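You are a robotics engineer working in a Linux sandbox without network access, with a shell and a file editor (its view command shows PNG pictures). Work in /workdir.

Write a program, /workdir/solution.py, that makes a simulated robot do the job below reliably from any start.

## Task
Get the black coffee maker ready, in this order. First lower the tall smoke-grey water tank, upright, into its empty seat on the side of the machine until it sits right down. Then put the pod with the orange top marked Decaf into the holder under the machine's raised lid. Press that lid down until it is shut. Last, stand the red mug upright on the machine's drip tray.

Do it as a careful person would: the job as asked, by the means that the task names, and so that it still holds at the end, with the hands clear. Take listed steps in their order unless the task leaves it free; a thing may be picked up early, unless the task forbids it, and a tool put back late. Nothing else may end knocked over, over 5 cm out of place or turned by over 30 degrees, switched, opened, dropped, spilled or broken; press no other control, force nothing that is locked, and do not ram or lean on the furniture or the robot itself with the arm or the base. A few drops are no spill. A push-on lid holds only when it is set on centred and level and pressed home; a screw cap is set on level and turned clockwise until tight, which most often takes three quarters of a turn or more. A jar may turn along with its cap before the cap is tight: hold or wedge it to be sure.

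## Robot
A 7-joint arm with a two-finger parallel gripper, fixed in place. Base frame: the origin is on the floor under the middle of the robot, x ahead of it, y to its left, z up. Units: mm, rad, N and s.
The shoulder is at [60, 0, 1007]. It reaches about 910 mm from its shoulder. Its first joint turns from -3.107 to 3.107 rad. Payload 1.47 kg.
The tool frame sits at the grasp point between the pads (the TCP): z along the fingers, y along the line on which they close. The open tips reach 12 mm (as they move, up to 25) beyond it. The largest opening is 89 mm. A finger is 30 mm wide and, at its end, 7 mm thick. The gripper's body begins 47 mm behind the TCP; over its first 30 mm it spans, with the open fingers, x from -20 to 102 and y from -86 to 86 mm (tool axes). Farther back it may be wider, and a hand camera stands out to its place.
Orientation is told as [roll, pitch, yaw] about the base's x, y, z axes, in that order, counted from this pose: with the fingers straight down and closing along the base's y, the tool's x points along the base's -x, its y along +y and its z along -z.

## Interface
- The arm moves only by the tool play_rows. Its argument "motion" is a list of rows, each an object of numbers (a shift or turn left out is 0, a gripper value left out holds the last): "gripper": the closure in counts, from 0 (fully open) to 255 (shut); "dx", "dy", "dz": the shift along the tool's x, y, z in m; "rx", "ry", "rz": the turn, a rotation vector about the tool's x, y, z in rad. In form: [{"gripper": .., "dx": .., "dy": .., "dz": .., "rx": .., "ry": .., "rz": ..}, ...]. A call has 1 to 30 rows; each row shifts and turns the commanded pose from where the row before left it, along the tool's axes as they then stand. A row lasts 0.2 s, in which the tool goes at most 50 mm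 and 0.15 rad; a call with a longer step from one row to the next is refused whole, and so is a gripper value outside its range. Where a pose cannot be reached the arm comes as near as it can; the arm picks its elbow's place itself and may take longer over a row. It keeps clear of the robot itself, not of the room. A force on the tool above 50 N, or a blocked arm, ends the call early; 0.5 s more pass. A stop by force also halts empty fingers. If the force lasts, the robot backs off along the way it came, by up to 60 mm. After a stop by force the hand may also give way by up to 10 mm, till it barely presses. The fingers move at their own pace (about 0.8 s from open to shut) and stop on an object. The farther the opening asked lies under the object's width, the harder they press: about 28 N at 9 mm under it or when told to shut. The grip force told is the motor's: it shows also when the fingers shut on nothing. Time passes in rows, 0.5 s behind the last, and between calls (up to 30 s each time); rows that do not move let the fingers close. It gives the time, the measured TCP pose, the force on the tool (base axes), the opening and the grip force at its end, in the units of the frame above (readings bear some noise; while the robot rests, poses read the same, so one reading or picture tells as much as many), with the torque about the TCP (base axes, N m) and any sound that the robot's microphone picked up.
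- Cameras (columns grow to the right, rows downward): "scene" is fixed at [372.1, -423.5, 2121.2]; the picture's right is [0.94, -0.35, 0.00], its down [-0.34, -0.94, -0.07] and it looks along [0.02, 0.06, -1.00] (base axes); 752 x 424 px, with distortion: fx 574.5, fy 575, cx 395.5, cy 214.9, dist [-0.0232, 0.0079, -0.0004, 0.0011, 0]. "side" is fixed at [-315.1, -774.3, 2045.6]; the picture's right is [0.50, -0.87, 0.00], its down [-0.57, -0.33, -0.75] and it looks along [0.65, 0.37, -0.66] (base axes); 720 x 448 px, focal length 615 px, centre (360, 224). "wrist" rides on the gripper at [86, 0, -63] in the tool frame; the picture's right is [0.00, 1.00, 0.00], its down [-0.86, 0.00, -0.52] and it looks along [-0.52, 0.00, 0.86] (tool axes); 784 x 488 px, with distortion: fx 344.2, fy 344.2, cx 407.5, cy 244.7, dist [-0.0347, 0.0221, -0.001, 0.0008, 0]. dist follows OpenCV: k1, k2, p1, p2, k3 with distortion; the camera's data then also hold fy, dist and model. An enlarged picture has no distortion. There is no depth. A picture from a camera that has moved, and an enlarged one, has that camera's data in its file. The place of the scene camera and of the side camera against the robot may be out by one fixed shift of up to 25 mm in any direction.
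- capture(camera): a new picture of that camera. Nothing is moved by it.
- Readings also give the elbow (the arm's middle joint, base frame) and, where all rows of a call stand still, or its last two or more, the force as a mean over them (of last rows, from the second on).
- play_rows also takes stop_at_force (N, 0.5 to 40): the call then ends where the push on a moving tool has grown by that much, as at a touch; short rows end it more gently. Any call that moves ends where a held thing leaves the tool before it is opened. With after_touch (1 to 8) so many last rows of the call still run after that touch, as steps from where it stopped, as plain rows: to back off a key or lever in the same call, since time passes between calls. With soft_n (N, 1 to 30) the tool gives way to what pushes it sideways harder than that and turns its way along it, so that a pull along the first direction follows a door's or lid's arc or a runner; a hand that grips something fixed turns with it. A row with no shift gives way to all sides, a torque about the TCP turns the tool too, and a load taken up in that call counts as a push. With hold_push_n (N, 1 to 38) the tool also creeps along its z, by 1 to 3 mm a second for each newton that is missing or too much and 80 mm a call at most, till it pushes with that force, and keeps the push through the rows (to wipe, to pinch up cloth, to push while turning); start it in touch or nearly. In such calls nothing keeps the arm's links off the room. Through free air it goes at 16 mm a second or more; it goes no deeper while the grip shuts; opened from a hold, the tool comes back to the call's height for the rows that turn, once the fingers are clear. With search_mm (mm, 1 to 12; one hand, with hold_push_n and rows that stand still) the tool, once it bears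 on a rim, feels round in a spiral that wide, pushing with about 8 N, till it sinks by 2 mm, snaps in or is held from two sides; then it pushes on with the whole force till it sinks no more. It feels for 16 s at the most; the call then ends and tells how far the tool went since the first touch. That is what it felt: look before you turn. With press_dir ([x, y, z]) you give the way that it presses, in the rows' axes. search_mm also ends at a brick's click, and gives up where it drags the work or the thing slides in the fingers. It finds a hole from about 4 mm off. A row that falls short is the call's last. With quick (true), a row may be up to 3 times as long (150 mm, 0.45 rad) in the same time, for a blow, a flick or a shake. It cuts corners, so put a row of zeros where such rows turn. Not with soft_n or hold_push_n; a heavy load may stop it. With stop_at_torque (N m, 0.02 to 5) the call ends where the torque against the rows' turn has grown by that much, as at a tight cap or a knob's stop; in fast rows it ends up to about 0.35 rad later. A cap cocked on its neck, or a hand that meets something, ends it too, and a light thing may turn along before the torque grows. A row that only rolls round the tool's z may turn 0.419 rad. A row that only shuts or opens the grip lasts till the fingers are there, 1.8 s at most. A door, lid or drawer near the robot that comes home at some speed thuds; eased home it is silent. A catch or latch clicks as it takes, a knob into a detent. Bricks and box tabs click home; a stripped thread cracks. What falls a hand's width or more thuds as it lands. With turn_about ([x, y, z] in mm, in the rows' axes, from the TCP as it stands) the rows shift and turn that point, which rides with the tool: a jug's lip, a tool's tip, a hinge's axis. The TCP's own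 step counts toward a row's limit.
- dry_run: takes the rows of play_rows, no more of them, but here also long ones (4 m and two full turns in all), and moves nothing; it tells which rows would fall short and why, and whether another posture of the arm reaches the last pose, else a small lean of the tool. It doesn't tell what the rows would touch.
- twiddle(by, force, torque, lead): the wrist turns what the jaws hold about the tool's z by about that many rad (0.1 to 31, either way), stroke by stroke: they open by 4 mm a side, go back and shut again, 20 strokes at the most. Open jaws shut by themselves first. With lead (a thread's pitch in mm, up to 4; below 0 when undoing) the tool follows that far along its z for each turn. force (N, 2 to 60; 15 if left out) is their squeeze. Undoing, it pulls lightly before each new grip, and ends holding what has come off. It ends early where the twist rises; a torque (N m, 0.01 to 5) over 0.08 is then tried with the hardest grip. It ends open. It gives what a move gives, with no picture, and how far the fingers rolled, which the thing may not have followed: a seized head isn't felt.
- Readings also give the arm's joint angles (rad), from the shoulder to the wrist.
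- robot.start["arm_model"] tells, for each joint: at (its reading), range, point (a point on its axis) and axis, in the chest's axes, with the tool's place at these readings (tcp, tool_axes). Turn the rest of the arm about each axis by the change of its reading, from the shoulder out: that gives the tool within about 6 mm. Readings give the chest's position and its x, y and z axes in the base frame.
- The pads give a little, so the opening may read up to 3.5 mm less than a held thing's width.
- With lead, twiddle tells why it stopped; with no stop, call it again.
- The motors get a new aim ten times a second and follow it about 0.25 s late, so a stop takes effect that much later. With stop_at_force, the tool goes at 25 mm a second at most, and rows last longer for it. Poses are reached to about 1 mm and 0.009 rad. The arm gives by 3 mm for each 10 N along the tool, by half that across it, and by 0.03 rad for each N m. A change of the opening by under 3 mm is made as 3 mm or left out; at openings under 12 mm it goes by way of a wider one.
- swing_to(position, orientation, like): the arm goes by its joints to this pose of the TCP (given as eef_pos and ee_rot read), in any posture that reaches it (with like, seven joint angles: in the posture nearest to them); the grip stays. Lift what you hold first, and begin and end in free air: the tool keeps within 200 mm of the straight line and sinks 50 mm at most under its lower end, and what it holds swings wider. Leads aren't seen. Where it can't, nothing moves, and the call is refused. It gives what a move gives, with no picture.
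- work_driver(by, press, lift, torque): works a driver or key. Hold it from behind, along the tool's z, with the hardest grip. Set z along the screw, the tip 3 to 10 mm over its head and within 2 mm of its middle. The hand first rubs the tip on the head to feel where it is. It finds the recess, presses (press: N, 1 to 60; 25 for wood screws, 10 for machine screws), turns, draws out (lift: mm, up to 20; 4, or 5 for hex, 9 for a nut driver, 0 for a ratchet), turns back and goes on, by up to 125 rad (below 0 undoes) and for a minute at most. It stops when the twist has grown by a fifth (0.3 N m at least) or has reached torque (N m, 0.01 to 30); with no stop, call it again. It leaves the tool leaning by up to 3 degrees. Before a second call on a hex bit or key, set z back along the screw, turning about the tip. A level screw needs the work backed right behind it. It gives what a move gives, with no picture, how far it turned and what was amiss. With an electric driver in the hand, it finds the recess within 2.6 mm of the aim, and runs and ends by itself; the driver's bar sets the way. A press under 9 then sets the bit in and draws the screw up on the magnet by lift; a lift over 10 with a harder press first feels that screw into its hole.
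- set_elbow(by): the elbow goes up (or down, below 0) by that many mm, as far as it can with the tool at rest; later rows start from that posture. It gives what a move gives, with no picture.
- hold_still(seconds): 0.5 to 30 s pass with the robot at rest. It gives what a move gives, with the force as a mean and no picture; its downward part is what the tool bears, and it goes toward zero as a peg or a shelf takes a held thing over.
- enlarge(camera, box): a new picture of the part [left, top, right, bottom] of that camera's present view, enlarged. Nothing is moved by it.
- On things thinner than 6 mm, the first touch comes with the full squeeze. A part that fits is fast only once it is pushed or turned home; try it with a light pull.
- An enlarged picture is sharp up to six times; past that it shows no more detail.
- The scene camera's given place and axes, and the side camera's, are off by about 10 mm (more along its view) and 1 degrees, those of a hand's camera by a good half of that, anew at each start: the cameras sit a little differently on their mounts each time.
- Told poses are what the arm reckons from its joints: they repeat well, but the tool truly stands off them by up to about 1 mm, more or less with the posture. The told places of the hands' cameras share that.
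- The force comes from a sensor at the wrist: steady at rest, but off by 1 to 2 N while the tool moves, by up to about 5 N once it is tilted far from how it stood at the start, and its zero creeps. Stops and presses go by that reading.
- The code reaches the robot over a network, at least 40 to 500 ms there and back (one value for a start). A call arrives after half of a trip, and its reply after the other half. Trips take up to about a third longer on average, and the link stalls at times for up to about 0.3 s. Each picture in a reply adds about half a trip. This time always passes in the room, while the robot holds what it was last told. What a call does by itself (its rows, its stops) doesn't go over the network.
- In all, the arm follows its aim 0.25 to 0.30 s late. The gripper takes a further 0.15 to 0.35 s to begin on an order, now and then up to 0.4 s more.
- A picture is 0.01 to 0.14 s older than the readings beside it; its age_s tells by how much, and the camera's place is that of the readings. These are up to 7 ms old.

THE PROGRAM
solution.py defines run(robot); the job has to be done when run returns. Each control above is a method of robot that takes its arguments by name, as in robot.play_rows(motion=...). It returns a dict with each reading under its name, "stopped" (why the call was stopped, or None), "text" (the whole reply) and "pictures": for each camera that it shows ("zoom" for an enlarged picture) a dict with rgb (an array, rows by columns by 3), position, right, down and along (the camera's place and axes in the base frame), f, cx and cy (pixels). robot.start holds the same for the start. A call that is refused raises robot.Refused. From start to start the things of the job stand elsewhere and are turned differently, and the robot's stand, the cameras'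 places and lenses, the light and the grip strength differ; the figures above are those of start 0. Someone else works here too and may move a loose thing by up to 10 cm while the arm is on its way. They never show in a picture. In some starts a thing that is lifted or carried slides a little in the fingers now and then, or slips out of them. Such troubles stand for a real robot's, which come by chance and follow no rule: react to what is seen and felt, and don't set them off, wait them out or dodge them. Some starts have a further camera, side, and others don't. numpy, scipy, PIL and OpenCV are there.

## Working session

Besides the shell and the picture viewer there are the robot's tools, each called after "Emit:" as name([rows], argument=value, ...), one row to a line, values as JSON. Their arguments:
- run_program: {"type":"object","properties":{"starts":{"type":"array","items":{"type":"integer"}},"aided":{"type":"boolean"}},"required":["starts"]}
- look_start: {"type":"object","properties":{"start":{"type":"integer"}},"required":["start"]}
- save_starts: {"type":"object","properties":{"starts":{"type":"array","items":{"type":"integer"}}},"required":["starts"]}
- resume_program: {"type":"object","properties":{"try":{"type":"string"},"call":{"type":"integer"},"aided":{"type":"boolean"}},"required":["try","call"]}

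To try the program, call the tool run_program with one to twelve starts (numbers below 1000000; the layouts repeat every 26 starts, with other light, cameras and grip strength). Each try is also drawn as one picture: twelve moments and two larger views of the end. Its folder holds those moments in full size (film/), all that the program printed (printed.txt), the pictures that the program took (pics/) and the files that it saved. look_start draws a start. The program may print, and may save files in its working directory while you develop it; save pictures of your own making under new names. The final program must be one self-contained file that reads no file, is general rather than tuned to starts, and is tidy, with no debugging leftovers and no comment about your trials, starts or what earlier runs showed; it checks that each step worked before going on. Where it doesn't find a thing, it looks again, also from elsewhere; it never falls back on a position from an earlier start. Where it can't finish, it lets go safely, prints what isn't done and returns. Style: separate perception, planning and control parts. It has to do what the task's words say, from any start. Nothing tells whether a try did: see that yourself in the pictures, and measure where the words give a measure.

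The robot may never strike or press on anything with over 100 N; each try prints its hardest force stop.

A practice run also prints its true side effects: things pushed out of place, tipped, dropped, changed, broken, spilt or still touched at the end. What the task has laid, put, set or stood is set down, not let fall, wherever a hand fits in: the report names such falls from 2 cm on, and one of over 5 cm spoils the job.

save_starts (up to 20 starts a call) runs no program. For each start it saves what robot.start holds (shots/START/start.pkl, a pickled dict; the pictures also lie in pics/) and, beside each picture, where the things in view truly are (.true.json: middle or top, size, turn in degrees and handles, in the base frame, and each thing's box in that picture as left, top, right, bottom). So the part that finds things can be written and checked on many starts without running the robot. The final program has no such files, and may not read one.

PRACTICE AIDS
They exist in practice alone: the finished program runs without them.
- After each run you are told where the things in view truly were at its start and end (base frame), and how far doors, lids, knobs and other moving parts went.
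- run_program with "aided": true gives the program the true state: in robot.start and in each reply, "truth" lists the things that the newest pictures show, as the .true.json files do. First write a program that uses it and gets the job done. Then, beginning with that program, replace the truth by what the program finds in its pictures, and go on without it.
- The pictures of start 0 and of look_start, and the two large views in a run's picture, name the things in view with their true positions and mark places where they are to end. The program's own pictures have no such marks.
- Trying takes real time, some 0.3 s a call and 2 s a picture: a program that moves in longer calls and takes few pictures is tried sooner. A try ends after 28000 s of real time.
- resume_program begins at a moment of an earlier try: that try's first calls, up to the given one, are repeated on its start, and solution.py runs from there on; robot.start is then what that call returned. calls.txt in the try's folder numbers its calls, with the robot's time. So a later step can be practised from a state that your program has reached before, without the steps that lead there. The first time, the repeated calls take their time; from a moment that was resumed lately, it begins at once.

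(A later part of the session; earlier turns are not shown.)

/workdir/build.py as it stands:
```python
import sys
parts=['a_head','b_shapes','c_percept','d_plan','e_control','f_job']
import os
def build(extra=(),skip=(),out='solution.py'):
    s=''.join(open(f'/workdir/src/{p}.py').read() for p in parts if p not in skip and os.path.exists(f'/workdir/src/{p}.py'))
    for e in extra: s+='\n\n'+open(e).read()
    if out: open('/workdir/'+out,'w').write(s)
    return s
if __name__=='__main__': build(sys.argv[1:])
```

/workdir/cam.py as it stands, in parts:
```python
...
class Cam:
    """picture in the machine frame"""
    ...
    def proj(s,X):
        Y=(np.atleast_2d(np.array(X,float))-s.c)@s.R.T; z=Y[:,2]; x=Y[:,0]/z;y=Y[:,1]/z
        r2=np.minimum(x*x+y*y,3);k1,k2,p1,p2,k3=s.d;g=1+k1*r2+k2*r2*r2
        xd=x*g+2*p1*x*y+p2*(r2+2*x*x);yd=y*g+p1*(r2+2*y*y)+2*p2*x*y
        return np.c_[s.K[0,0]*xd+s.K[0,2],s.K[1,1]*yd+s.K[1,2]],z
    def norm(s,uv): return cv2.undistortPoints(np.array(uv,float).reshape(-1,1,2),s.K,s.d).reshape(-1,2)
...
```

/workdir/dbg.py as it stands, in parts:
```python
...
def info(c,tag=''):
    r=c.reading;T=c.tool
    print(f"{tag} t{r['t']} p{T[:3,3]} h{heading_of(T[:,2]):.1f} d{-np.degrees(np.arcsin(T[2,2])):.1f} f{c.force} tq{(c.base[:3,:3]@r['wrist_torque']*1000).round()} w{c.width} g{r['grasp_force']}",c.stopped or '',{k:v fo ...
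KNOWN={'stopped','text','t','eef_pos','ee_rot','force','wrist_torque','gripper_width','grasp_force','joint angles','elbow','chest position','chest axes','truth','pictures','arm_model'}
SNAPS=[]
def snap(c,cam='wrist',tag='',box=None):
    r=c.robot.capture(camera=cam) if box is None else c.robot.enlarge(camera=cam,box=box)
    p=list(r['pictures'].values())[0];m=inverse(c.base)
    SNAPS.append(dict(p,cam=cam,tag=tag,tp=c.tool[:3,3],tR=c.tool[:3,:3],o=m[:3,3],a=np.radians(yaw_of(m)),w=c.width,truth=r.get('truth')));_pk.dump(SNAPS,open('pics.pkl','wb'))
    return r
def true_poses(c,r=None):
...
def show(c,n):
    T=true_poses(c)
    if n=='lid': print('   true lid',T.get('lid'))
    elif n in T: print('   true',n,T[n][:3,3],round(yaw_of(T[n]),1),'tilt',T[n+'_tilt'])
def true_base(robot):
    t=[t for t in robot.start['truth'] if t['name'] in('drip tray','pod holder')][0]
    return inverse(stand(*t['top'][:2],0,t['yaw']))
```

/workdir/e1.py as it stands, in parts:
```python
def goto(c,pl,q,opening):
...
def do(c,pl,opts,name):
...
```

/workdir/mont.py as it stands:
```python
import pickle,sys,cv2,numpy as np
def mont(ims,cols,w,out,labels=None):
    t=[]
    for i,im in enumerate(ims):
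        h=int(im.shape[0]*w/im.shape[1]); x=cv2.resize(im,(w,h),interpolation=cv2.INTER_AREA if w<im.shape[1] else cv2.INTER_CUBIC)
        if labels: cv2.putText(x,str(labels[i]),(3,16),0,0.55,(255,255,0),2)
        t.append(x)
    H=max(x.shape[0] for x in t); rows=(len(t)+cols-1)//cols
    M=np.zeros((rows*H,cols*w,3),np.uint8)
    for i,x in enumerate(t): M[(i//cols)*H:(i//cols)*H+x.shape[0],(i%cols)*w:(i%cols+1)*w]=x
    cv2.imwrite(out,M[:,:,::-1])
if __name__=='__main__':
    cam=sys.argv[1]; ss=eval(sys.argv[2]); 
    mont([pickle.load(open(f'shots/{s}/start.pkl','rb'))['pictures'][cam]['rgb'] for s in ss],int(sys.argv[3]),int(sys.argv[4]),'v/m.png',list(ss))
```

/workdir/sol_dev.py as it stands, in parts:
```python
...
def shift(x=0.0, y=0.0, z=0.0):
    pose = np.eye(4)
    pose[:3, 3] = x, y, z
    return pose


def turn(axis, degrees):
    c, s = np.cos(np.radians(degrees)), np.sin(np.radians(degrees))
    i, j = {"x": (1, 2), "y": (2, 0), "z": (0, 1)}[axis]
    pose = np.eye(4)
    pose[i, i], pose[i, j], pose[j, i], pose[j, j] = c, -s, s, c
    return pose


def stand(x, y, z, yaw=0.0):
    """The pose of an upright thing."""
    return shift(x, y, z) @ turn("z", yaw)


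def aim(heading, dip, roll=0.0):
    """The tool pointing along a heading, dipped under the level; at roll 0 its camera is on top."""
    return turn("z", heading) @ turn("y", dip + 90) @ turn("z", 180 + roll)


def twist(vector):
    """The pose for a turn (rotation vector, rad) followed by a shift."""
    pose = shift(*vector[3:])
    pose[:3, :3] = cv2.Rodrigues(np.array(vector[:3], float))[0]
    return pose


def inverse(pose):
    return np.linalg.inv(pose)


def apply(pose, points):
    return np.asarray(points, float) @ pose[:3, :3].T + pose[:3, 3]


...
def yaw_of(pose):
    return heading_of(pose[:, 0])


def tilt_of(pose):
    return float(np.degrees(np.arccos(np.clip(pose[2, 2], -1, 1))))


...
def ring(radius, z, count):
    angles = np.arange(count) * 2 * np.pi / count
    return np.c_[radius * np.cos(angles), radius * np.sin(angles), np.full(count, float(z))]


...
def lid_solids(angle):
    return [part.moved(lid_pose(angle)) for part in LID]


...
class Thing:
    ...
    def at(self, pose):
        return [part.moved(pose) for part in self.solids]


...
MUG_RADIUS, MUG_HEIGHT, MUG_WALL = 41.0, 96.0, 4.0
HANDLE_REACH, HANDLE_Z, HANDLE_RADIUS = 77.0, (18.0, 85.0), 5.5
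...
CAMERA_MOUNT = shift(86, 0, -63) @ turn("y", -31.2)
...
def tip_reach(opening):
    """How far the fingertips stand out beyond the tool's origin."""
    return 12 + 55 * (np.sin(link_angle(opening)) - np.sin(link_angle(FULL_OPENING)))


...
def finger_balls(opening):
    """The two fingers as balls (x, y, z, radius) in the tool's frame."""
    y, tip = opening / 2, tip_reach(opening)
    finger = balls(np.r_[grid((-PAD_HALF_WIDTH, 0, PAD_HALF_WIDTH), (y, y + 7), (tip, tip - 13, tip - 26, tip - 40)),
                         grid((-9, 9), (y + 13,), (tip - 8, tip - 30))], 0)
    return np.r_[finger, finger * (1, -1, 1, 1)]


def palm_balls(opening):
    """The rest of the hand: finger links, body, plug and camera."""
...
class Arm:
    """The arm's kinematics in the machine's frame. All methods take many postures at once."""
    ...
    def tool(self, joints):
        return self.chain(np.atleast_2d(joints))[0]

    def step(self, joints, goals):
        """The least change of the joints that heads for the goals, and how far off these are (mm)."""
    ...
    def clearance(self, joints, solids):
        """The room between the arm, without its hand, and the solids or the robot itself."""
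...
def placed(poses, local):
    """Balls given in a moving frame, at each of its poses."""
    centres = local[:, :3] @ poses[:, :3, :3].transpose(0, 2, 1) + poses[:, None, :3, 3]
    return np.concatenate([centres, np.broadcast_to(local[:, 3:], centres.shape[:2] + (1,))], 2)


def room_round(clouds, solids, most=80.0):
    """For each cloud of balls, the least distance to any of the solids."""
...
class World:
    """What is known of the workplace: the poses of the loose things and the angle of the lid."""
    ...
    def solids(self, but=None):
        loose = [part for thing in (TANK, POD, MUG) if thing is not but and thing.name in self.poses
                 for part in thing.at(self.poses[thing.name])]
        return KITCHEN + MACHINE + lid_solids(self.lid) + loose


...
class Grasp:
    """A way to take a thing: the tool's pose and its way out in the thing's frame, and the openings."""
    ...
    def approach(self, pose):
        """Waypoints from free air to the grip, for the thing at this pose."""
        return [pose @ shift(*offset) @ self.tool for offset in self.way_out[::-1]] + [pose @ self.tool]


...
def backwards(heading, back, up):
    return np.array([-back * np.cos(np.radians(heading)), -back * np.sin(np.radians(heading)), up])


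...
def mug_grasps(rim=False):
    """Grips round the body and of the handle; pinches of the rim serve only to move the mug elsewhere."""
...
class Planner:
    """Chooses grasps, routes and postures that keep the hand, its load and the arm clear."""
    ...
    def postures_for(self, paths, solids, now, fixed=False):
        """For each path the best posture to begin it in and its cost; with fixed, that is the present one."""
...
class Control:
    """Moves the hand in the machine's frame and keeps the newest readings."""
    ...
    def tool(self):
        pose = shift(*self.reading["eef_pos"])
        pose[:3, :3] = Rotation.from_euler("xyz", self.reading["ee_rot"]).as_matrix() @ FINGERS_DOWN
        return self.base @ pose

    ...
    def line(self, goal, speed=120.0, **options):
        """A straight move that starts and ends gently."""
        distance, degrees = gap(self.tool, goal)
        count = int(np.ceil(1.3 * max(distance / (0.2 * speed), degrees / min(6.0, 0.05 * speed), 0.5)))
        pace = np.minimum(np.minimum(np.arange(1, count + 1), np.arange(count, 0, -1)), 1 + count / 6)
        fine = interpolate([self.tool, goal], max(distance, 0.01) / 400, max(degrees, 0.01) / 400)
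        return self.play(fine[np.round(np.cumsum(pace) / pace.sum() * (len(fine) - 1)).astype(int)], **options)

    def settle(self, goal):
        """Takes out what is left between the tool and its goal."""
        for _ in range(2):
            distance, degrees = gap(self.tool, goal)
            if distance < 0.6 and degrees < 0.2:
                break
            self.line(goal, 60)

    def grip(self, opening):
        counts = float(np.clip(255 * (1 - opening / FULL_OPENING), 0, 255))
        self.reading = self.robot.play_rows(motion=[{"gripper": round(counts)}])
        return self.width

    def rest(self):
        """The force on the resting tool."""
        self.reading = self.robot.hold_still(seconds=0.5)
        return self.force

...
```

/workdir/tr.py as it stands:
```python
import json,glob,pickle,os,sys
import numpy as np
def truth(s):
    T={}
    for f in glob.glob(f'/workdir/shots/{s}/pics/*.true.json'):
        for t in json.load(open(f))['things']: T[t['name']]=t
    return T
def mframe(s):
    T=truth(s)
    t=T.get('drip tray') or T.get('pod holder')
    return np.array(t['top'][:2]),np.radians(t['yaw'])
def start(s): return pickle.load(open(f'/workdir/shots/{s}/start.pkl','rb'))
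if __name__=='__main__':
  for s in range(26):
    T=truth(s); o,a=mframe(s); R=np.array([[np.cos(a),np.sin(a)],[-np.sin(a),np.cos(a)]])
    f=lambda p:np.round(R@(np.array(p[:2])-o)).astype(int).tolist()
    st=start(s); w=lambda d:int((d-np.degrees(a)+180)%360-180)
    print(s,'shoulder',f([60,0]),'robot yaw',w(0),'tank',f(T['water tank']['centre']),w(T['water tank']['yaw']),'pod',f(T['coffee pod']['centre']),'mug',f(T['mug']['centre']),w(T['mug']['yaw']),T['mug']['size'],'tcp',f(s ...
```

View /workdir/v/a.png

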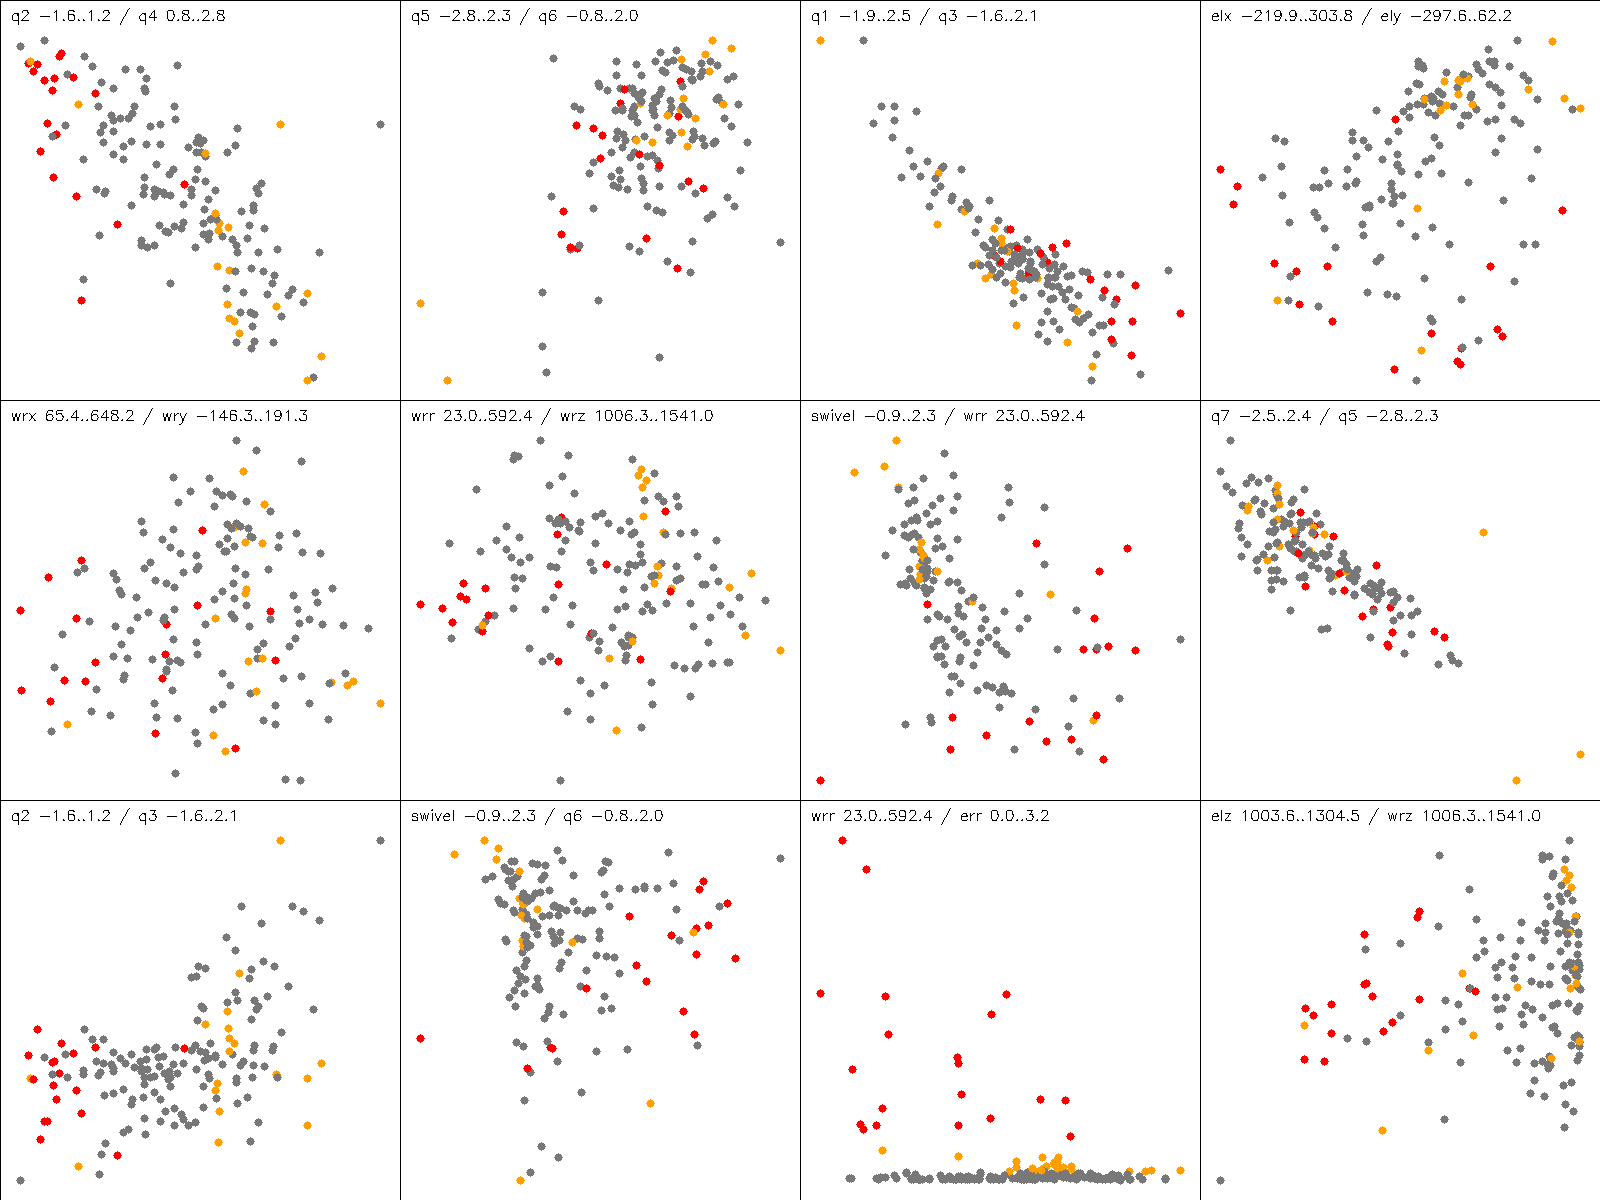

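```bash
cd /workdir
python3 tr.py | cut -c1-150 | sed 's/\[118.0, 82.0, 96.0\]//'; python3 t4.py "range(26)" | cut -c1-170
```

```text
0 shoulder [-330, -505] robot yaw 90 tank [-110, -75] 0 pod [327, -105] mug [198, -117] -135  tcp [-304, -239] cam [93, -193] 2121
1 shoulder [-270, -465] robot yaw 0 tank [-110, -75] 0 pod [-4, -115] mug [331, -98] 105  tcp [-4, -491] cam [18, -383] 2171
2 shoulder [-537, -358] robot yaw -45 tank [-110, -76] 0 pod [-16, -165] mug [223, 9] -165  tcp [-302, -484] cam [-72, -480] 2102
3 shoulder [-537, -358] robot yaw -45 tank [-110, -76] 0 pod [226, -156] mug [172, -37] 139  tcp [-301, -482] cam [-179, -152] 2162
4 shoulder [-470, -365] robot yaw 0 tank [-110, -75] 0 pod [20, -161] mug [401, -138] 168  tcp [-205, -332] cam [-234, 45] 2107
5 shoulder [-470, -365] robot yaw 0 tank [-110, -75] 0 pod [127, -6] mug [378, -90] 29  tcp [-205, -332] cam [67, -338] 2109
6 shoulder [-488, -423] robot yaw 45 tank [-88, -112] -89 pod [184, -21] mug [245, -145] 97  tcp [-290, -244] cam [-196, -288] 2047
7 shoulder [-370, -465] robot yaw 0 tank [-110, -75] 0 pod [93, -147] mug [270, -134] 109  tcp [-111, -527] cam [-92, -220] 2196
8 shoulder [-380, -455] robot yaw 90 tank [-110, -75] 0 pod [151, -33] mug [297, -126] -118  tcp [-462, -201] cam [37, -145] 2175
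9 shoulder [-170, -565] robot yaw 0 tank [-110, -75] 0 pod [9, -131] mug [228, -15] -100  tcp [94, -520] cam [-282, -229] 2150
10 shoulder [-370, -365] robot yaw 0 tank [-110, -75] 0 pod [38, -118] mug [383, -138] 1  tcp [-106, -329] cam [99, -122] 2155
11 shoulder [-370, -465] robot yaw 0 tank [-110, -75] 0 pod [161, -161] mug [287, -59] -72  tcp [-110, -526] cam [-124, -213] 2193
12 shoulder [-588, -323] robot yaw 45 tank [-110, -76] 0 pod [21, -120] mug [182, -86] 50  tcp [-383, -10] cam [-119, -61] 2102
13 shoulder [-320, -515] robot yaw 0 tank [-110, -75] 0 pod [265, -165] mug [282, -47] 7  tcp [-70, -420] cam [-270, -87] 2122
14 shoulder [-270, -465] robot yaw 0 tank [-110, -75] 0 pod [-11, -115] mug [212, -77] 165  tcp [-4, -485] cam [-244, -113] 2152
15 shoulder [-470, -365] robot yaw 0 tank [-110, -75] 0 pod [303, -128] mug [196, 12] 175  tcp [-205, -332] cam [-42, -186] 2121
16 shoulder [-370, -465] robot yaw 0 tank [-110, -75] 0 pod [181, -162] mug [299, -114] -95  tcp [-111, -530] cam [-108, -296] 2187
17 shoulder [-387, -322] robot yaw 45 tank [-37, -136] -98 pod [293, -3] mug [305, -142] 164  tcp [-269, -83] cam [-121, -279] 2081
18 shoulder [-370, -465] robot yaw 0 tank [-93, -126] 84 pod [283, -140] mug [212, -7] 37  tcp [-112, -529] cam [-267, -152] 2162
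19 shoulder [-470, -365] robot yaw 0 tank [-110, -75] 0 pod [191, -76] mug [375, -147] 164  tcp [-204, -332] cam [105, -117] 2154
20 shoulder [-430, -505] robot yaw 90 tank [-110, -75] 0 pod [97, -157] mug [355, -127] -122  tcp [-374, -244] cam [-330, -132] 208
21 shoulder [-320, -615] robot yaw 0 tank [-110, -75] 0 pod [154, -114] mug [277, -128] 160  tcp [-53, -624] cam [-57, -510] 2192
22 shoulder [-438, -373] robot yaw 45 tank [-110, -75] 0 pod [64, -132] mug [281, -71] 39  tcp [-228, -208] cam [-259, -71] 2080
23 shoulder [-537, -358] robot yaw -45 tank [-110, -76] 0 pod [241, -9] mug [303, -121] -77  tcp [-301, -483] cam [-165, -195] 2167
24 shoulder [-380, -455] robot yaw 90 tank [-110, -75] 0 pod [217, -165] mug [185, -9] 15  tcp [-463, -201] cam [-330, -284] 2101
25 shoulder [-380, -555] robot yaw 90 tank [-110, -75] 0 pod [4, -118] mug [219, -38] -69  tcp [-362, -289] cam [-179, -110] 2107
[[ 298.67 -126.8  1011.  ]] mug true centre (277,-128)
0 tank wall c7.1 h90 d50 way2 0.7s | pod top c10.1 h81 d15 way2 0.6s | mug handle c4.2 h45 d30 way1 0.7s
1 tank wall c7.8 h90 d40 way2 0.7s | pod top c8.0 h104 d18 way1 1.4s | mug body c4.5 h90 d8 way1 1.5s
2 tank wall c7.5 h90 d50 way1 0.7s | pod top c7.8 h97 d18 way1 1.2s | mug NONE (0) 0.0s
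3 tank wall c7.5 h90 d50 way1 0.7s | pod top c8.2 h66 d18 way1 1.2s | mug body c5.4 h84 d8 way1 0.8s
4 tank wall c6.6 h90 d60 way1 0.8s | pod top c7.8 h79 d18 way2 1.4s | mug NONE (40) 0.3s
5 tank wall c6.6 h90 d60 way1 0.7s | pod top c8.0 h79 d18 way3 1.1s | mug body c5.3 h44 d8 way1 1.1s
6 tank NONE (6) 0.1s | pod top c8.6 h48 d18 way3 0.9s | mug body c4.5 h67 d8 way2 1.3s
7 tank wall c6.9 h90 d50 way5 0.8s | pod top c7.8 h88 d18 way1 1.4s | mug body c4.5 h79 d8 way1 1.3s
8 tank wall c6.9 h90 d60 way1 0.7s | pod top c8.1 h87 d18 way1 1.3s | mug handle c3.6 h62 d10 way1 0.8s
9 tank wall c8.0 h90 d40 way2 0.5s | pod top c8.7 h109 d18 way2 1.3s | mug handle c4.1 h80 d30 way1 0.8s
10 tank wall c6.8 h90 d60 way2 0.7s | pod top c8.0 h83 d18 way2 1.5s | mug body c5.0 h56 d8 way1 1.9s
11 tank wall c6.9 h90 d50 way5 0.9s | pod top c8.0 h75 d18 way1 1.4s | mug NONE (0) 0.0s
12 tank wall c7.5 h90 d50 way1 0.7s | pod top c7.9 h80 d18 way2 1.3s | mug body c4.4 h65 d8 way1 1.4s
13 tank wall c7.8 h90 d40 way2 0.6s | pod top c7.8 h82 d18 way2 1.4s | mug body c4.9 h62 d8 way1 1.6s
14 tank wall c7.8 h90 d40 way2 0.7s | pod top c8.0 h95 d15 way1 1.4s | mug body c5.0 h110 d8 way1 1.1s
15 tank wall c6.6 h90 d60 way1 0.8s | pod top c8.5 h64 d18 way2 1.3s | mug NONE (0) 0.0s
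16 tank wall c6.9 h90 d50 way5 0.9s | pod top c8.0 h73 d18 way1 1.5s | mug handle c3.6 h85 d30 way1 0.9s
17 tank wall c15.4 h-8 d40 way2 0.6s | pod NONE (6) 0.1s | mug NONE (20) 0.1s
18 tank wall c11.6 h-6 d50 way2 1.1s | pod top c7.9 h76 d18 way2 1.6s | mug body c4.9 h82 d8 way1 2.1s
19 tank wall c6.6 h90 d60 way1 0.8s | pod top c8.1 h70 d18 way1 1.3s | mug NONE (20) 0.2s
20 tank wall c6.9 h90 d50 way3 0.7s | pod top c7.9 h89 d18 way2 1.5s | mug handle c4.0 h58 d10 way1 0.8s
21 tank wall c8.5 h90 d40 way1 0.5s | pod top c7.7 h83 d18 way2 1.3s | mug NONE (0) 0.0s
22 tank wall c6.3 h90 d60 way1 0.8s | pod top c7.9 h92 d18 way1 1.5s | mug body c4.5 h69 d8 way1 1.9s
23 tank wall c7.5 h90 d50 way1 0.7s | pod top c10.9 h39 d18 way3 0.5s | mug NONE (54) 0.3s
24 tank wall c6.9 h90 d60 way1 0.8s | pod top c8.1 h68 d18 way1 1.3s | mug body c5.6 h70 d8 way1 1.8s
25 tank wall c8.0 h90 d40 way1 0.6s | pod top c7.4 h91 d18 way1 1.6s | mug NONE (0) 0.0s
```

```bash
cd /workdir; python3 - <<'E'
s=open('e1.py').read()
open('e_goto.py','w').write(s[:s.index('def do(')])
E
cat > e2.py <<'E'
def run(robot):
    c=Control(robot);c.base=true_base(robot);w=World();T=true_poses(c,robot.start);w.poses={k:T[k] for k in('tank','pod','mug')}
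    pl=Planner(Arm(robot.start,c.base),w)
    def go(P,op=89):
        cost,q=pl.postures_for([P[None]],w.solids(),c.joints)[0];goto(c,pl,q,op);c.settle(P)
    def look(pt,h,d,dist): return shift(*pt)@aim(h,d)@shift(z=-dist)@inverse(CAMERA_MOUNT)
    M=w.poses['mug'];y=yaw_of(M);print(M[:3,3],y)
    # side view of the handle
    go(shift(*apply(M,(30,0,0)))@shift(z=110)@aim(y+270-10,5)@shift(z=-200));snap(c,tag='side');snap(c,tag='side',box=[250,60,560,300])
    go(look(apply(M,(20,0,60)),y+180,85,260));snap(c,tag='top');snap(c,tag='top',box=[280,130,540,360])
    def trial(g,name,dx=0):
        M=true_poses(c)['mug'];w.poses['mug']=M
        ap=g.approach(M);c.grip(g.opening);go(ap[0],g.opening)
        for p in ap[1:]: c.line(p,80,stop_at_force=5)
        info(c,name);show(c,'mug');c.grip(0);info(c,'gripped');show(c,'mug');snap(c,tag=name)
        c.line(shift(z=15)@p);c.rest();info(c,'lifted');show(c,'mug')
        c.line(shift(-40,0,15)@p);c.line(shift(40,0,15)@p,200);c.line(shift(z=15)@p,200);robot.hold_still(seconds=5);show(c,'mug');snap(c,tag=name+' lifted')
        c.line(shift(z=-3)@p,20,stop_at_force=3);show(c,'mug');c.grip(g.opening)
        for p in ap[-2::-1]: c.line(p,80)
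        show(c,'mug')
    G=list(mug_grasps(True))
    trial([g for g in G if g.kind=='handle'][0],'handle10')
    trial([g for g in G if g.kind=='handle'][2],'handle30')
    h=150;trial(Grasp('h',shift(HANDLE_REACH-5,0,60)@aim(h,15)@shift(z=6-tip_reach(11)),np.array([backwards(h,35,10),backwards(h,75,35)]),50,11),'oblique')
    h=215;trial(Grasp('b',shift(z=82)@aim(h,45)@shift(z=-2),np.array([backwards(h,40,45),backwards(h,75,65)]),89,82),'body45')
    trial(Grasp('r',turn('z',90)@shift(MUG_RADIUS-2,0,MUG_HEIGHT-4)@aim(90,45)@shift(z=12-tip_reach(4)),np.array([backwards(180,0,35),backwards(180,35,70)]),30,4),'rim45')
E
python3 build.py dbg.py e_goto.py e2.py
```

```text
(no output)
```

Emit:
run_program(starts=[16], aided=true)

```text
start 16: the program crashed; ended at 0 s after 0 calls; force stops 0; side effects: none; picture: runs/013_start16/film.png
truly, at the start (base frame, mm): water tank middle [320.0, 390.0, 1040.0], turned 0.0 degrees; water tank seat top [312.0, 622.0, 935.0], turned 0.0 degrees; coffee pod middle [611.0, 303.0, 936.0], turned 103.0 degrees; pod holder top [430.0, 465.0, 1130.0], turned 0.0 degrees; pod lid middle [430.0, 487.0, 1240.0], turned to 61.9 degrees (shut 0.0, open 75.0); mug middle [729.0, 351.0, 963.0], turned -95.0 degrees; drip tray top [430.0, 465.0, 935.0], turned 0.0 degrees
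truly, at the end (base frame, mm): water tank middle [320.0, 390.0, 1040.0], turned 0.0 degrees; water tank seat top [312.0, 622.0, 935.0], turned 0.0 degrees; coffee pod middle [611.0, 303.0, 936.0], turned 103.0 degrees; pod holder top [430.0, 465.0, 1130.0], turned 0.0 degrees; pod lid middle [430.0, 487.0, 1240.0], turned to 61.9 degrees (shut 0.0, open 75.0); mug middle [729.0, 351.0, 963.0], turned -95.0 degrees; drip tray top [430.0, 465.0, 935.0], turned 0.0 degrees
truly, parts that move: pod lid turns from 0 (shut) to 75 (open) degrees: 61.9 at the start, 61.9 to 61.9 on the way, 61.9 at the end
[300.6 -96.1 915. ] -95.0
Traceback (most recent call last):
  File "solution.py", line 851, in run
    go(shift(*apply(M,(30,0,0)))@shift(z=110)@aim(y+270-10,5)@shift(z=-200));snap(c,tag='side');snap(c,tag='side',box=[250,60,560,300])
    ~~^^^^^^^^^^^^^^^^^^^^^^^^^^^^^^^^^^^^^^^^^^^^^^^^^^^^^^^^^^^^^^^^^^^^^^
  File "solution.py", line 847, in go
    cost,q=pl.postures_for([P[None]],w.solids(),c.joints)[0];goto(c,pl,q,op);c.settle(P)
                                                             ~~~~^^^^^^^^^^^
  File "solution.py", line 833, in goto
    w=pl.way(c.joints,q,opening);ok=True
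  File "solution.py", line 583, in way
    if clear(now, goal):
       ~~~~~^^^^^^^^^^^
  File "solution.py", line 579, in clear
    joints = np.linspace(a, b, int(np.abs(b - a).max() / 0.04) + 2)
                                          ~~^~~
TypeError: unsupported operand type(s) for -: 'NoneType' and 'float'
```

```bash
cd /workdir; sed -i 's/shift(z=110)@aim(y+270-10,5)@shift(z=-200)/shift(z=40)@aim(38,10)@shift(z=-150)/; s/box=\[250,60,560,300\]/box=[270,100,570,340]/' e2.py; python3 build.py dbg.py e_goto.py e2.py
```

```text
(no output)
```

Emit:
run_program(starts=[16], aided=true)

```text
start 16: the program crashed; ended at 11 s after 9 calls; force stops 0; side effects: none; picture: runs/014_start16/film.png
truly, at the start (base frame, mm): water tank middle [320.0, 390.0, 1040.0], turned 0.0 degrees; water tank seat top [312.0, 622.0, 935.0], turned 0.0 degrees; coffee pod middle [611.0, 303.0, 936.0], turned 103.0 degrees; pod holder top [430.0, 465.0, 1130.0], turned 0.0 degrees; pod lid middle [430.0, 487.0, 1240.0], turned to 61.9 degrees (shut 0.0, open 75.0); mug middle [729.0, 351.0, 963.0], turned -95.0 degrees; drip tray top [430.0, 465.0, 935.0], turned 0.0 degrees
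truly, at the end (base frame, mm): water tank middle [320.0, 390.0, 1040.0], turned 0.0 degrees; water tank seat top [312.0, 622.0, 935.0], turned 0.0 degrees; coffee pod middle [611.0, 303.0, 936.0], turned 103.0 degrees; pod holder top [430.0, 465.0, 1130.0], turned 0.0 degrees; pod lid middle [430.0, 487.0, 1240.0], turned to 61.9 degrees (shut 0.0, open 75.0); mug middle [729.0, 351.0, 963.0], turned -95.0 degrees; drip tray top [430.0, 465.0, 935.0], turned 0.0 degrees; coffee pod middle [687.0, 574.0, 940.0], turned 90.0 degrees; chip clip middle [831.0, 539.0, 920.0], turned 100.0 degrees; coffee drawer middle [508.0, 547.0, 779.0], slid to 0.0 (shut 0.0, open 444.0); chip clip jaw middle [842.0, 541.0, 927.0], turned to -0.0 degrees (shut 0.0, open 24.0); coffee pod middle [633.0, 625.0, 940.0], turned -110.0 degrees; coffee pod box middle [637.0, 625.0, 1035.0], turned 90.0 degrees; coffee pod middle [687.0, 625.0, 940.0], turned 130.0 degrees; pod coffee maker middle [391.0, 555.0, 1062.0], turned 0.0 degrees; coffee pod middle [633.0, 676.0, 940.0], turned -70.0 degrees
truly, parts that move: pod lid turns from 0 (shut) to 75 (open) degrees: 61.9 at the start, 61.9 to 61.9 on the way, 61.9 at the end; coffee drawer slides from 0 (shut) to 444 (open) mm: 0 at the start, 0 to 0 on the way, 0 at the end; chip clip jaw turns from 0 (shut) to 24 (open) degrees: -0 at the start, -0 to -0 on the way, -0 at the end
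[300.6 -96.1 915. ] -95.0
Traceback (most recent call last):
  File "solution.py", line 852, in run
    go(look(apply(M,(20,0,60)),y+180,85,260));snap(c,tag='top');snap(c,tag='top',box=[280,130,540,360])
    ~~^^^^^^^^^^^^^^^^^^^^^^^^^^^^^^^^^^^^^^^
  File "solution.py", line 847, in go
    cost,q=pl.postures_for([P[None]],w.solids(),c.joints)[0];goto(c,pl,q,op);c.settle(P)
                                                             ~~~~^^^^^^^^^^^
  File "solution.py", line 833, in goto
    w=pl.way(c.joints,q,opening);ok=True
  File "solution.py", line 583, in way
    if clear(now, goal):
       ~~~~~^^^^^^^^^^^
  File "solution.py", line 579, in clear
    joints = np.linspace(a, b, int(np.abs(b - a).max() / 0.04) + 2)
                                          ~~^~~
TypeError: unsupported operand type(s) for -: 'NoneType' and 'float'
```

```bash
cd /workdir; cat > fake.py <<'E'
"""kinematic stand-in for the robot (no pictures)"""
import numpy as np,pickle,copy
from scipy.spatial.transform import Rotation
import tr
class Fake:
    class Refused(Exception): pass
    def __init__(s,S,n,layout=None):
        s.S=S;st=tr.start(n);s.arm=S.Arm(st,np.eye(4));s.q=np.array(st['joint angles']);s.T=s.arm.tool(s.q)[0];s.t=0;s.w=89.;s.calls=0
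        T=tr.truth(n);o,a=tr.mframe(n);s.M=S.stand(*o,0,np.degrees(a));P=lambda k:S.stand(*T[k]['centre'][:2],915,T[k]['yaw'])
        s.P=dict(tank=P('water tank'),pod=P('coffee pod'),mug=P('mug')@S.shift(-18))
        for k,v in (layout or {}).items(): s.P[k]=s.M@v
        s.lid=61.9;s.held=None;s.f=np.zeros(3);s.heard=None;s.press=0;s.worst=(99,'');s.marm=S.Arm(st,S.inverse(s.M));s.hook=None
        s.start=dict(st,**s.reply())
    def truth(s):
        S=s.S;out=[dict(name='drip tray',top=s.M[:3,3].tolist(),yaw=S.yaw_of(s.M)),dict(name='pod lid',now=s.lid)]
        for k,n,h in(('tank','water tank',125),('pod','coffee pod',21.5),('mug','mug',48)):
            P=s.P[k];out.append(dict(name=n,centre=S.apply(P,(18*(k=='mug'),0,h)).tolist(),yaw=S.yaw_of(P),tilt=round(S.tilt_of(P))))
        return out
    def reply(s,stopped=None):
        s.calls+=1;T=s.arm.tool(s.q)[0];s.t+=.7
        r={'t':round(s.t,1),'eef_pos':T[:3,3].tolist(),'ee_rot':Rotation.from_matrix(T[:3,:3]@s.S.FINGERS_DOWN).as_euler('xyz').tolist(),'force':(s.f+(0,0,-dict(tank=8.6,pod=.2,mug=3.2)[s.held[0]] if s.held else 0)).tolist(),'wrist_torque':[0,0,0],'gripper_width':s.w,'grasp_force':0,'joint angles':s.q.tolist(),'stopped':stopped,'text':'','truth':s.truth()}
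        if s.heard: r['heard']=s.heard;s.heard=None
        return r
    def check(s,q):
        S=s.S;m=S.inverse(s.M);w=S.World({k:m@v for k,v in s.P.items() if not(s.held and s.held[0]==k)},s.lid);sol=w.solids()
        T=s.marm.tool(q);a=s.marm.clearance(q,sol).min();h=S.room_round(S.placed(T,S.palm_balls(s.w)),sol).min()
        s.worst=min(s.worst,(round(float(a),1),f'arm t{s.t:.0f}'),(round(float(h),1),f'palm t{s.t:.0f}'))
    def play_rows(s,motion,stop_at_force=None,**kw):
        S=s.S;assert 1<=len(motion)<=30;Q=[];stopped=None
        for r in motion:
            v=np.array([r.get(k,0) for k in('rx','ry','rz','dx','dy','dz')]);assert np.linalg.norm(v[3:])<=.0501 and np.linalg.norm(v[:3])<=.1501,v
            v[3:]*=1000;T=s.T@S.twist(v);s.t+=.2
            if s.held:
                P=T@s.held[1];p=(S.inverse(s.M)@P)[:3,3]
                floor=1130 if max(abs(p[0]),abs(p[1]))<12 and p[2]>1100 else 935 if (abs(p[0])<73 and abs(p[1])<62) or (p[0]<-80 and p[1]>70) else 915
                if p[2]<floor-.01 and stop_at_force: T=S.shift(z=floor-p[2])@T;stopped='stopped in row 1: the force on the tool changed by as much as was asked'
                s.P[s.held[0]]=T@s.held[1]
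            elif s.w<2:
                m=S.inverse(s.M);pts=S.placed((m@T)[None],S.finger_balls(0))
                while s.lid>2.5 and S.room_round(pts,S.lid_solids(s.lid))[0]<0: s.lid=max(2.5,s.lid-1)
                d=S.room_round(pts,S.lid_solids(s.lid))[0];s.f=np.array([0,0,max(0,-d)*6])
                if d<-4 and s.lid>0: s.lid=0;s.heard='click'
            s.T=T
            for i in range(4): c,e=s.arm.step(s.q[None],T[None]);s.q=np.clip(s.q+c[0],s.arm.limits[:,0]-.12,s.arm.limits[:,1]+.12)
            Q.append(s.q)
            if e[0]>3: stopped='a row fell short';s.T=s.arm.tool(s.q)[0];print('FAKE short',e)
            if 'gripper' in r:
                w=89*(1-r['gripper']/255)
                if s.held and w>s.w: s.held=None
                if s.held is None:
                    if w<s.w:
                        for k,th in(('tank',S.TANK),('pod',S.POD),('mug',S.MUG)):
                            if S.room_round(S.placed(T[None],np.array([[0,0,10.,0]])),th.at(s.P[k]))[0]<6:
                                ww=3 if k=='tank' else 46 if k=='pod' else 82 if s.w>80 else 11 if s.w>40 else 4
                                if w<ww: w=ww;s.held=(k,S.inverse(T)@s.P[k])
                    s.w=w
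            if stopped: break
        s.check(np.array(Q))
        if s.hook: s.hook(s)
        return s.reply(stopped)
    def swing_to(s,position,orientation,like):
        s.check(np.linspace(s.q,like,20));s.q=np.array(like);s.T=s.arm.tool(s.q)[0];s.t+=1.5
        if s.hook: s.hook(s)
        return s.reply()
    def hold_still(s,seconds): return s.reply()
    def capture(s,camera): return dict(s.reply(),pictures={camera:dict(rgb=0)})
    def enlarge(s,camera,box): return dict(s.reply(),pictures={'zoom':dict(rgb=0)})
if __name__=='__main__':
    import sys,os,importlib;S=importlib.import_module('solution');os.makedirs('/tmp/f',exist_ok=True);os.chdir('/tmp/f')
    for n in eval(sys.argv[1]): f=Fake(S,n);S.run(f);print(n,f.worst,f.calls)
E
sed -i 's/y+180,85,260/y+180-30,60,240/' e2.py; python3 build.py dbg.py e_goto.py e2.py; python3 fake.py [16] 2>&1 | cut -c1-120 | tail -50
```

```text
[300.6 -96.1 915. ] -95.0
handle10 t25.5 p[ 293.8 -173.5  981.2] h85.0 d10.0 f[0. 0. 0.] tq[0. 0. 0.] w49.90980392156863 g0  
   true mug [300.6 -96.1 915. ] -95.0 tilt 0
gripped t27.1 p[ 293.8 -173.5  981.2] h85.0 d10.0 f[ 0.   0.  -3.2] tq[0. 0. 0.] w11 g0  
   true mug [300.6 -96.1 915. ] -95.0 tilt 0
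lifted t30.1 p[ 293.8 -173.5  996.2] h85.0 d10.0 f[ 0.   0.  -3.2] tq[0. 0. 0.] w11 g0  
   true mug [300.6 -96.1 930. ] -95.0 tilt 0
   true mug [300.6 -96.1 930. ] -95.0 tilt 0
   true mug [300.6 -96.1 915. ] -95.0 tilt 0
   true mug [300.6 -96.1 915. ] -95.0 tilt 0
handle30 t50.0 p[ 293.9 -171.9  985.4] h85.0 d30.0 f[0. 0. 0.] tq[0. 0. 0.] w49.90980392156863 g0  
   true mug [300.6 -96.1 915. ] -95.0 tilt 0
gripped t51.6 p[ 293.9 -171.9  985.4] h85.0 d30.0 f[ 0.   0.  -3.2] tq[0. 0. 0.] w11 g0  
   true mug [300.6 -96.1 915. ] -95.0 tilt 0
lifted t54.6 p[ 293.9 -171.9 1000.4] h85.0 d30.0 f[ 0.   0.  -3.2] tq[0. 0. 0.] w11 g0  
   true mug [300.6 -96.1 930. ] -95.0 tilt 0
   true mug [300.6 -96.1 930. ] -95.0 tilt 0
   true mug [300.6 -96.1 915. ] -95.0 tilt 0
   true mug [300.6 -96.1 915. ] -95.0 tilt 0
oblique t76.7 p[ 283.8 -182.7  979.9] h55.0 d15.0 f[0. 0. 0.] tq[0. 0. 0.] w49.90980392156863 g0  
   true mug [300.6 -96.1 915. ] -95.0 tilt 0
gripped t78.3 p[ 283.8 -182.7  979.9] h55.0 d15.0 f[ 0.   0.  -3.2] tq[0. 0. 0.] w11 g0  
   true mug [300.6 -96.1 915. ] -95.0 tilt 0
lifted t81.3 p[ 283.8 -182.7  994.9] h55.0 d15.0 f[ 0.   0.  -3.2] tq[0. 0. 0.] w11 g0  
   true mug [300.6 -96.1 930. ] -95.0 tilt 0
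   true mug [300.6 -96.1 930. ] -95.0 tilt 0
   true mug [300.6 -96.1 915. ] -95.0 tilt 0
   true mug [300.6 -96.1 915. ] -95.0 tilt 0
Traceback (most recent call last):
  File "/workdir/fake.py", line 70, in <module>
    for n in eval(sys.argv[1]): f=Fake(S,n);S.run(f);print(n,f.worst,f.calls)
                                            ~~~~~^^^
  File "/workdir/solution.py", line 867, in run
    h=215;trial(Grasp('b',shift(z=82)@aim(h,45)@shift(z=-2),np.array([backwards(h,40,45),backwards(h,75,65)]),89,82),'bo
          ~~~~~^^^^^^^^^^^^^^^^^^^^^^^^^^^^^^^^^^^^^^^^^^^^^^^^^^^^^^^^^^^^^^^^^^^^^^^^^^^^^^^^^^^^^^^^^^^^^^^^^^^^^^^^^
  File "/workdir/solution.py", line 855, in trial
    ap=g.approach(M);c.grip(g.opening);go(ap[0],g.opening)
                                       ~~^^^^^^^^^^^^^^^^^
  File "/workdir/solution.py", line 847, in go
    cost,q=pl.postures_for([P[None]],w.solids(),c.joints)[0];goto(c,pl,q,op);c.settle(P)
                                                             ~~~~^^^^^^^^^^^
  File "/workdir/solution.py", line 833, in goto
    w=pl.way(c.joints,q,opening);ok=True
  File "/workdir/solution.py", line 583, in way
    if clear(now, goal):
       ~~~~~^^^^^^^^^^^
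  File "/workdir/solution.py", line 579, in clear
    joints = np.linspace(a, b, int(np.abs(b - a).max() / 0.04) + 2)
                                          ~~^~~
TypeError: unsupported operand type(s) for -: 'NoneType' and 'float'
```

```bash
cd /workdir; sed -i 's/h=215;/h=150;/; s/turn(.z.,90)@shift(MUG_RADIUS-2/turn("z",50)@shift(MUG_RADIUS-2/; s/backwards(180,0,35),backwards(180,35,70)/backwards(140,0,35),backwards(140,35,70)/; s/info(c,name);show(c,.mug.);c.grip(0)/print(name);show(c,"mug");c.grip(0)/' e2.py; python3 - <<'E'
s=open('/workdir/dbg.py').read()
s=s.replace("KNOWN={'stopped'","KNOWN={\"joints allow a turn about the tool's z of\",'mean force','stopped'").replace("c.stopped or '',{k:v for k,v in r.items() if k not in KNOWN} or '')","(c.stopped or '')[:70],{k:v for k,v in r.items() if k not in KNOWN and not k.startswith('stopped')} or '')")
open('/workdir/dbg.py','w').write(s)
E
python3 build.py dbg.py e_goto.py e2.py; python3 fake.py [16] 2>&1 | cut -c1-120 | tail -3
```

```text
   true mug [300.6 -96.1 915. ] -95.0 tilt 0
   true mug [300.6 -96.1 915. ] -95.0 tilt 0
16 (5.3, 'palm t126') 133
```

Emit:
run_program(starts=[16], aided=true)

```text
start 16: the program ran to its end; ended at 165 s after 146 calls; force stops 0; side effects: none; picture: runs/015_start16/film.png
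truly, at the start (base frame, mm): water tank middle [320.0, 390.0, 1040.0], turned 0.0 degrees; water tank seat top [312.0, 622.0, 935.0], turned 0.0 degrees; coffee pod middle [611.0, 303.0, 936.0], turned 103.0 degrees; pod holder top [430.0, 465.0, 1130.0], turned 0.0 degrees; pod lid middle [430.0, 487.0, 1240.0], turned to 61.9 degrees (shut 0.0, open 75.0); mug middle [729.0, 351.0, 963.0], turned -95.0 degrees; drip tray top [430.0, 465.0, 935.0], turned 0.0 degrees
truly, at the end (base frame, mm): water tank middle [320.0, 390.0, 1040.0], turned 0.0 degrees; water tank seat top [312.0, 622.0, 935.0], turned 0.0 degrees; coffee pod middle [611.0, 303.0, 936.0], turned 103.0 degrees; pod holder top [430.0, 465.0, 1130.0], turned 0.0 degrees; pod lid middle [430.0, 487.0, 1240.0], turned to 61.9 degrees (shut 0.0, open 75.0); mug middle [755.0, 333.0, 963.0], turned -113.0 degrees; drip tray top [430.0, 465.0, 935.0], turned 0.0 degrees; chip clip jaw middle [842.0, 541.0, 927.0], turned to -0.0 degrees (shut 0.0, open 24.0); chip clip middle [831.0, 539.0, 920.0], turned 100.0 degrees; coffee pod middle [687.0, 574.0, 940.0], turned 90.0 degrees; coffee pod box middle [637.0, 625.0, 1035.0], turned 90.0 degrees; coffee pod middle [687.0, 625.0, 940.0], turned 130.0 degrees; coffee pod middle [633.0, 625.0, 940.0], turned -110.0 degrees; lens wipes box middle [975.0, 570.0, 951.0], turned 86.0 degrees; coffee pod middle [687.0, 676.0, 940.0], turned 170.0 degrees; coffee pod middle [633.0, 676.0, 940.0], turned -70.0 degrees
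truly, parts that move: pod lid turns from 0 (shut) to 75 (open) degrees: 61.9 at the start, 61.9 to 61.9 on the way, 61.9 at the end; coffee drawer slides from 0 (shut) to 444 (open) mm: 0 at the start, 0 to 0 on the way, 0 at the end; chip clip jaw turns from 0 (shut) to 24 (open) degrees: -0 at the start, -0 to -0 on the way, -0 at the end; large cup button slides from 0 (shut) to 2 (open) mm: -0 at the start, -0 to -0 on the way, -0 at the end; utensil drawer slides from 0 (shut) to 444 (open) mm: 0 at the start, 0 to 0 on the way, 0 at the end
[300.6 -96.1 915. ] -95.0
handle10
   true mug [300.6 -96.1 915. ] -95.0 tilt 0
gripped t27.3 p[ 294.1 -173.8  981.5] h85.0 d10.0 f[-0.1  0.1 -0.9] tq[230.  20.   0.] w10.8 g22.0  
   true mug [301.6 -96.1 915. ] -95.0 tilt 0
lifted t29.4 p[ 294.  -173.3  995.6] h85.0 d10.4 f[ 0.   0.1 -4.1] tq[-100.   10.  -10.] w10.8 g21.9  
   true mug [300.6 -96.1 929. ] -95.0 tilt 0
   true mug [300.6 -96.1 929. ] -95.0 tilt 0
   true mug [300.6 -96.1 915. ] -95.0 tilt 0
   true mug [300.6 -96.1 915. ] -95.0 tilt 0
handle30
   true mug [300.6 -96.1 915. ] -95.0 tilt 0
gripped t54.9 p[ 293.4 -172.   985.2] h85.0 d30.3 f[-0.3 -0.2 -0.7] tq[200.  10.  10.] w10.8 g21.6  
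   true mug [300.6 -96.1 915. ] -95.0 tilt 0
lifted t57.2 p[ 294.4 -172.  1000.3] h85.1 d30.0 f[-0.2  0.  -3.9] tq[-140.    0.  -30.] w10.8 g21.9  
   true mug [301.6 -96.1 930. ] -95.0 tilt 0
   true mug [301.6 -96.1 930. ] -95.0 tilt 0
   true mug [300.9 -95.1 915. ] -96.0 tilt 0
   true mug [300.9 -95.1 915. ] -96.0 tilt 0
oblique
   true mug [300.9 -95.1 915. ] -96.0 tilt 0
gripped t85.8 p[ 282.4 -181.9  979.9] h54.1 d15.3 f[ 0.  -0.4 -1.3] tq[  60. -120.  100.] w12.2 g22.0  
   true mug [305.8 -95.2 917. ] -99.0 tilt 4
lifted t88.0 p[ 283.1 -181.   995.2] h54.2 d14.8 f[ 0.1 -0.5 -3.1] tq[ 70. -70.  60.] w11.9 g21.9  
   true mug [ 315.6 -100.9  923. ] -108.0 tilt 10
   true mug [ 333.1 -109.1  925. ] -124.0 tilt 7
   true mug [ 332.1 -109.1  921. ] -124.0 tilt 6
   true mug [ 331.  -112.4  915. ] -120.0 tilt 0
body45
   true mug [ 331.  -112.4  915. ] -120.0 tilt 0
gripped t117.6 p[ 330.4 -113.9  998.5] h29.8 d45.1 f[0.  0.7 2. ] tq[150.  60.  30.] w80.1 g21.4  
   true mug [ 332.  -113.4  915. ] -120.0 tilt 0
lifted t120.4 p[ 329.9 -113.5 1014.1] h29.9 d45.1 f[ 0.5 -0.3 -4.3] tq[ 90. -60.  40.] w80.1 g21.5  
   true mug [ 332.  -113.4  930. ] -120.0 tilt 0
   true mug [ 332.  -114.4  930. ] -120.0 tilt 0
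   true mug [ 331.5 -113.1  915. ] -118.0 tilt 1
   true mug [ 332.2 -112.   915. ] -117.0 tilt 0
rim45
   true mug [ 332.2 -112.   915. ] -117.0 tilt 0
gripped t147.2 p[ 339.2 -151.6 1017.5] h23.1 d44.9 f[-0.5  0.2  1.1] tq[30. 20. 50.] w11.2 g22.1  
   true mug [ 332.  -117.4  915. ] -113.0 tilt 1
lifted t149.2 p[ 339.8 -151.6 1029.6] h22.7 d45.2 f[ 0.6 -0.3 -4.1] tq[-30. -60.  50.] w11.2 g22.0  
   true mug [ 332.  -117.4  928. ] -113.0 tilt 1
   true mug [ 331.  -118.4  928. ] -113.0 tilt 1
   true mug [ 331.  -116.4  915. ] -113.0 tilt 1
   true mug [ 332.  -115.4  915. ] -113.0 tilt 0
```

```bash
cd /workdir; python3 -c "
import pickle
from mont import *
S=pickle.load(open('runs/015_start16/pics.pkl','rb'))
W=[S[i] for i in (1,3,4,8,10,12)]
mont([s['rgb'] for s in W],3,660,'v/a.png',[s['tag'] for s in W])
from cam import *
import sol_dev as D
np.set_printoptions(precision=1,suppress=True)
s=S[1];c=Cam(s,s['o'],s['a']);im=s['rgb'].copy()
M=D.stand(300.6,-96.1,915,-95)
for r in range(40,81,10):
  for z in range(0,101,10):
    u=c.proj(D.apply(M,[(r,0,z)]))[0][0];cv2.circle(im,tuple(u.round().astype(int).tolist()),2,(0,0,255) if z%50 else (0,255,0),-1)
for u in c.proj(D.apply(M,np.r_[D.ring(41,96,40),D.ring(41,0,40)]))[0]: cv2.circle(im,tuple(u.round().astype(int).tolist()),1,(255,255,0),-1)
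cv2.imwrite('v/b.png',cv2.resize(im,None,fx=1.5,fy=1.5)[:,:,::-1])
"
```

```text
(no output)
```

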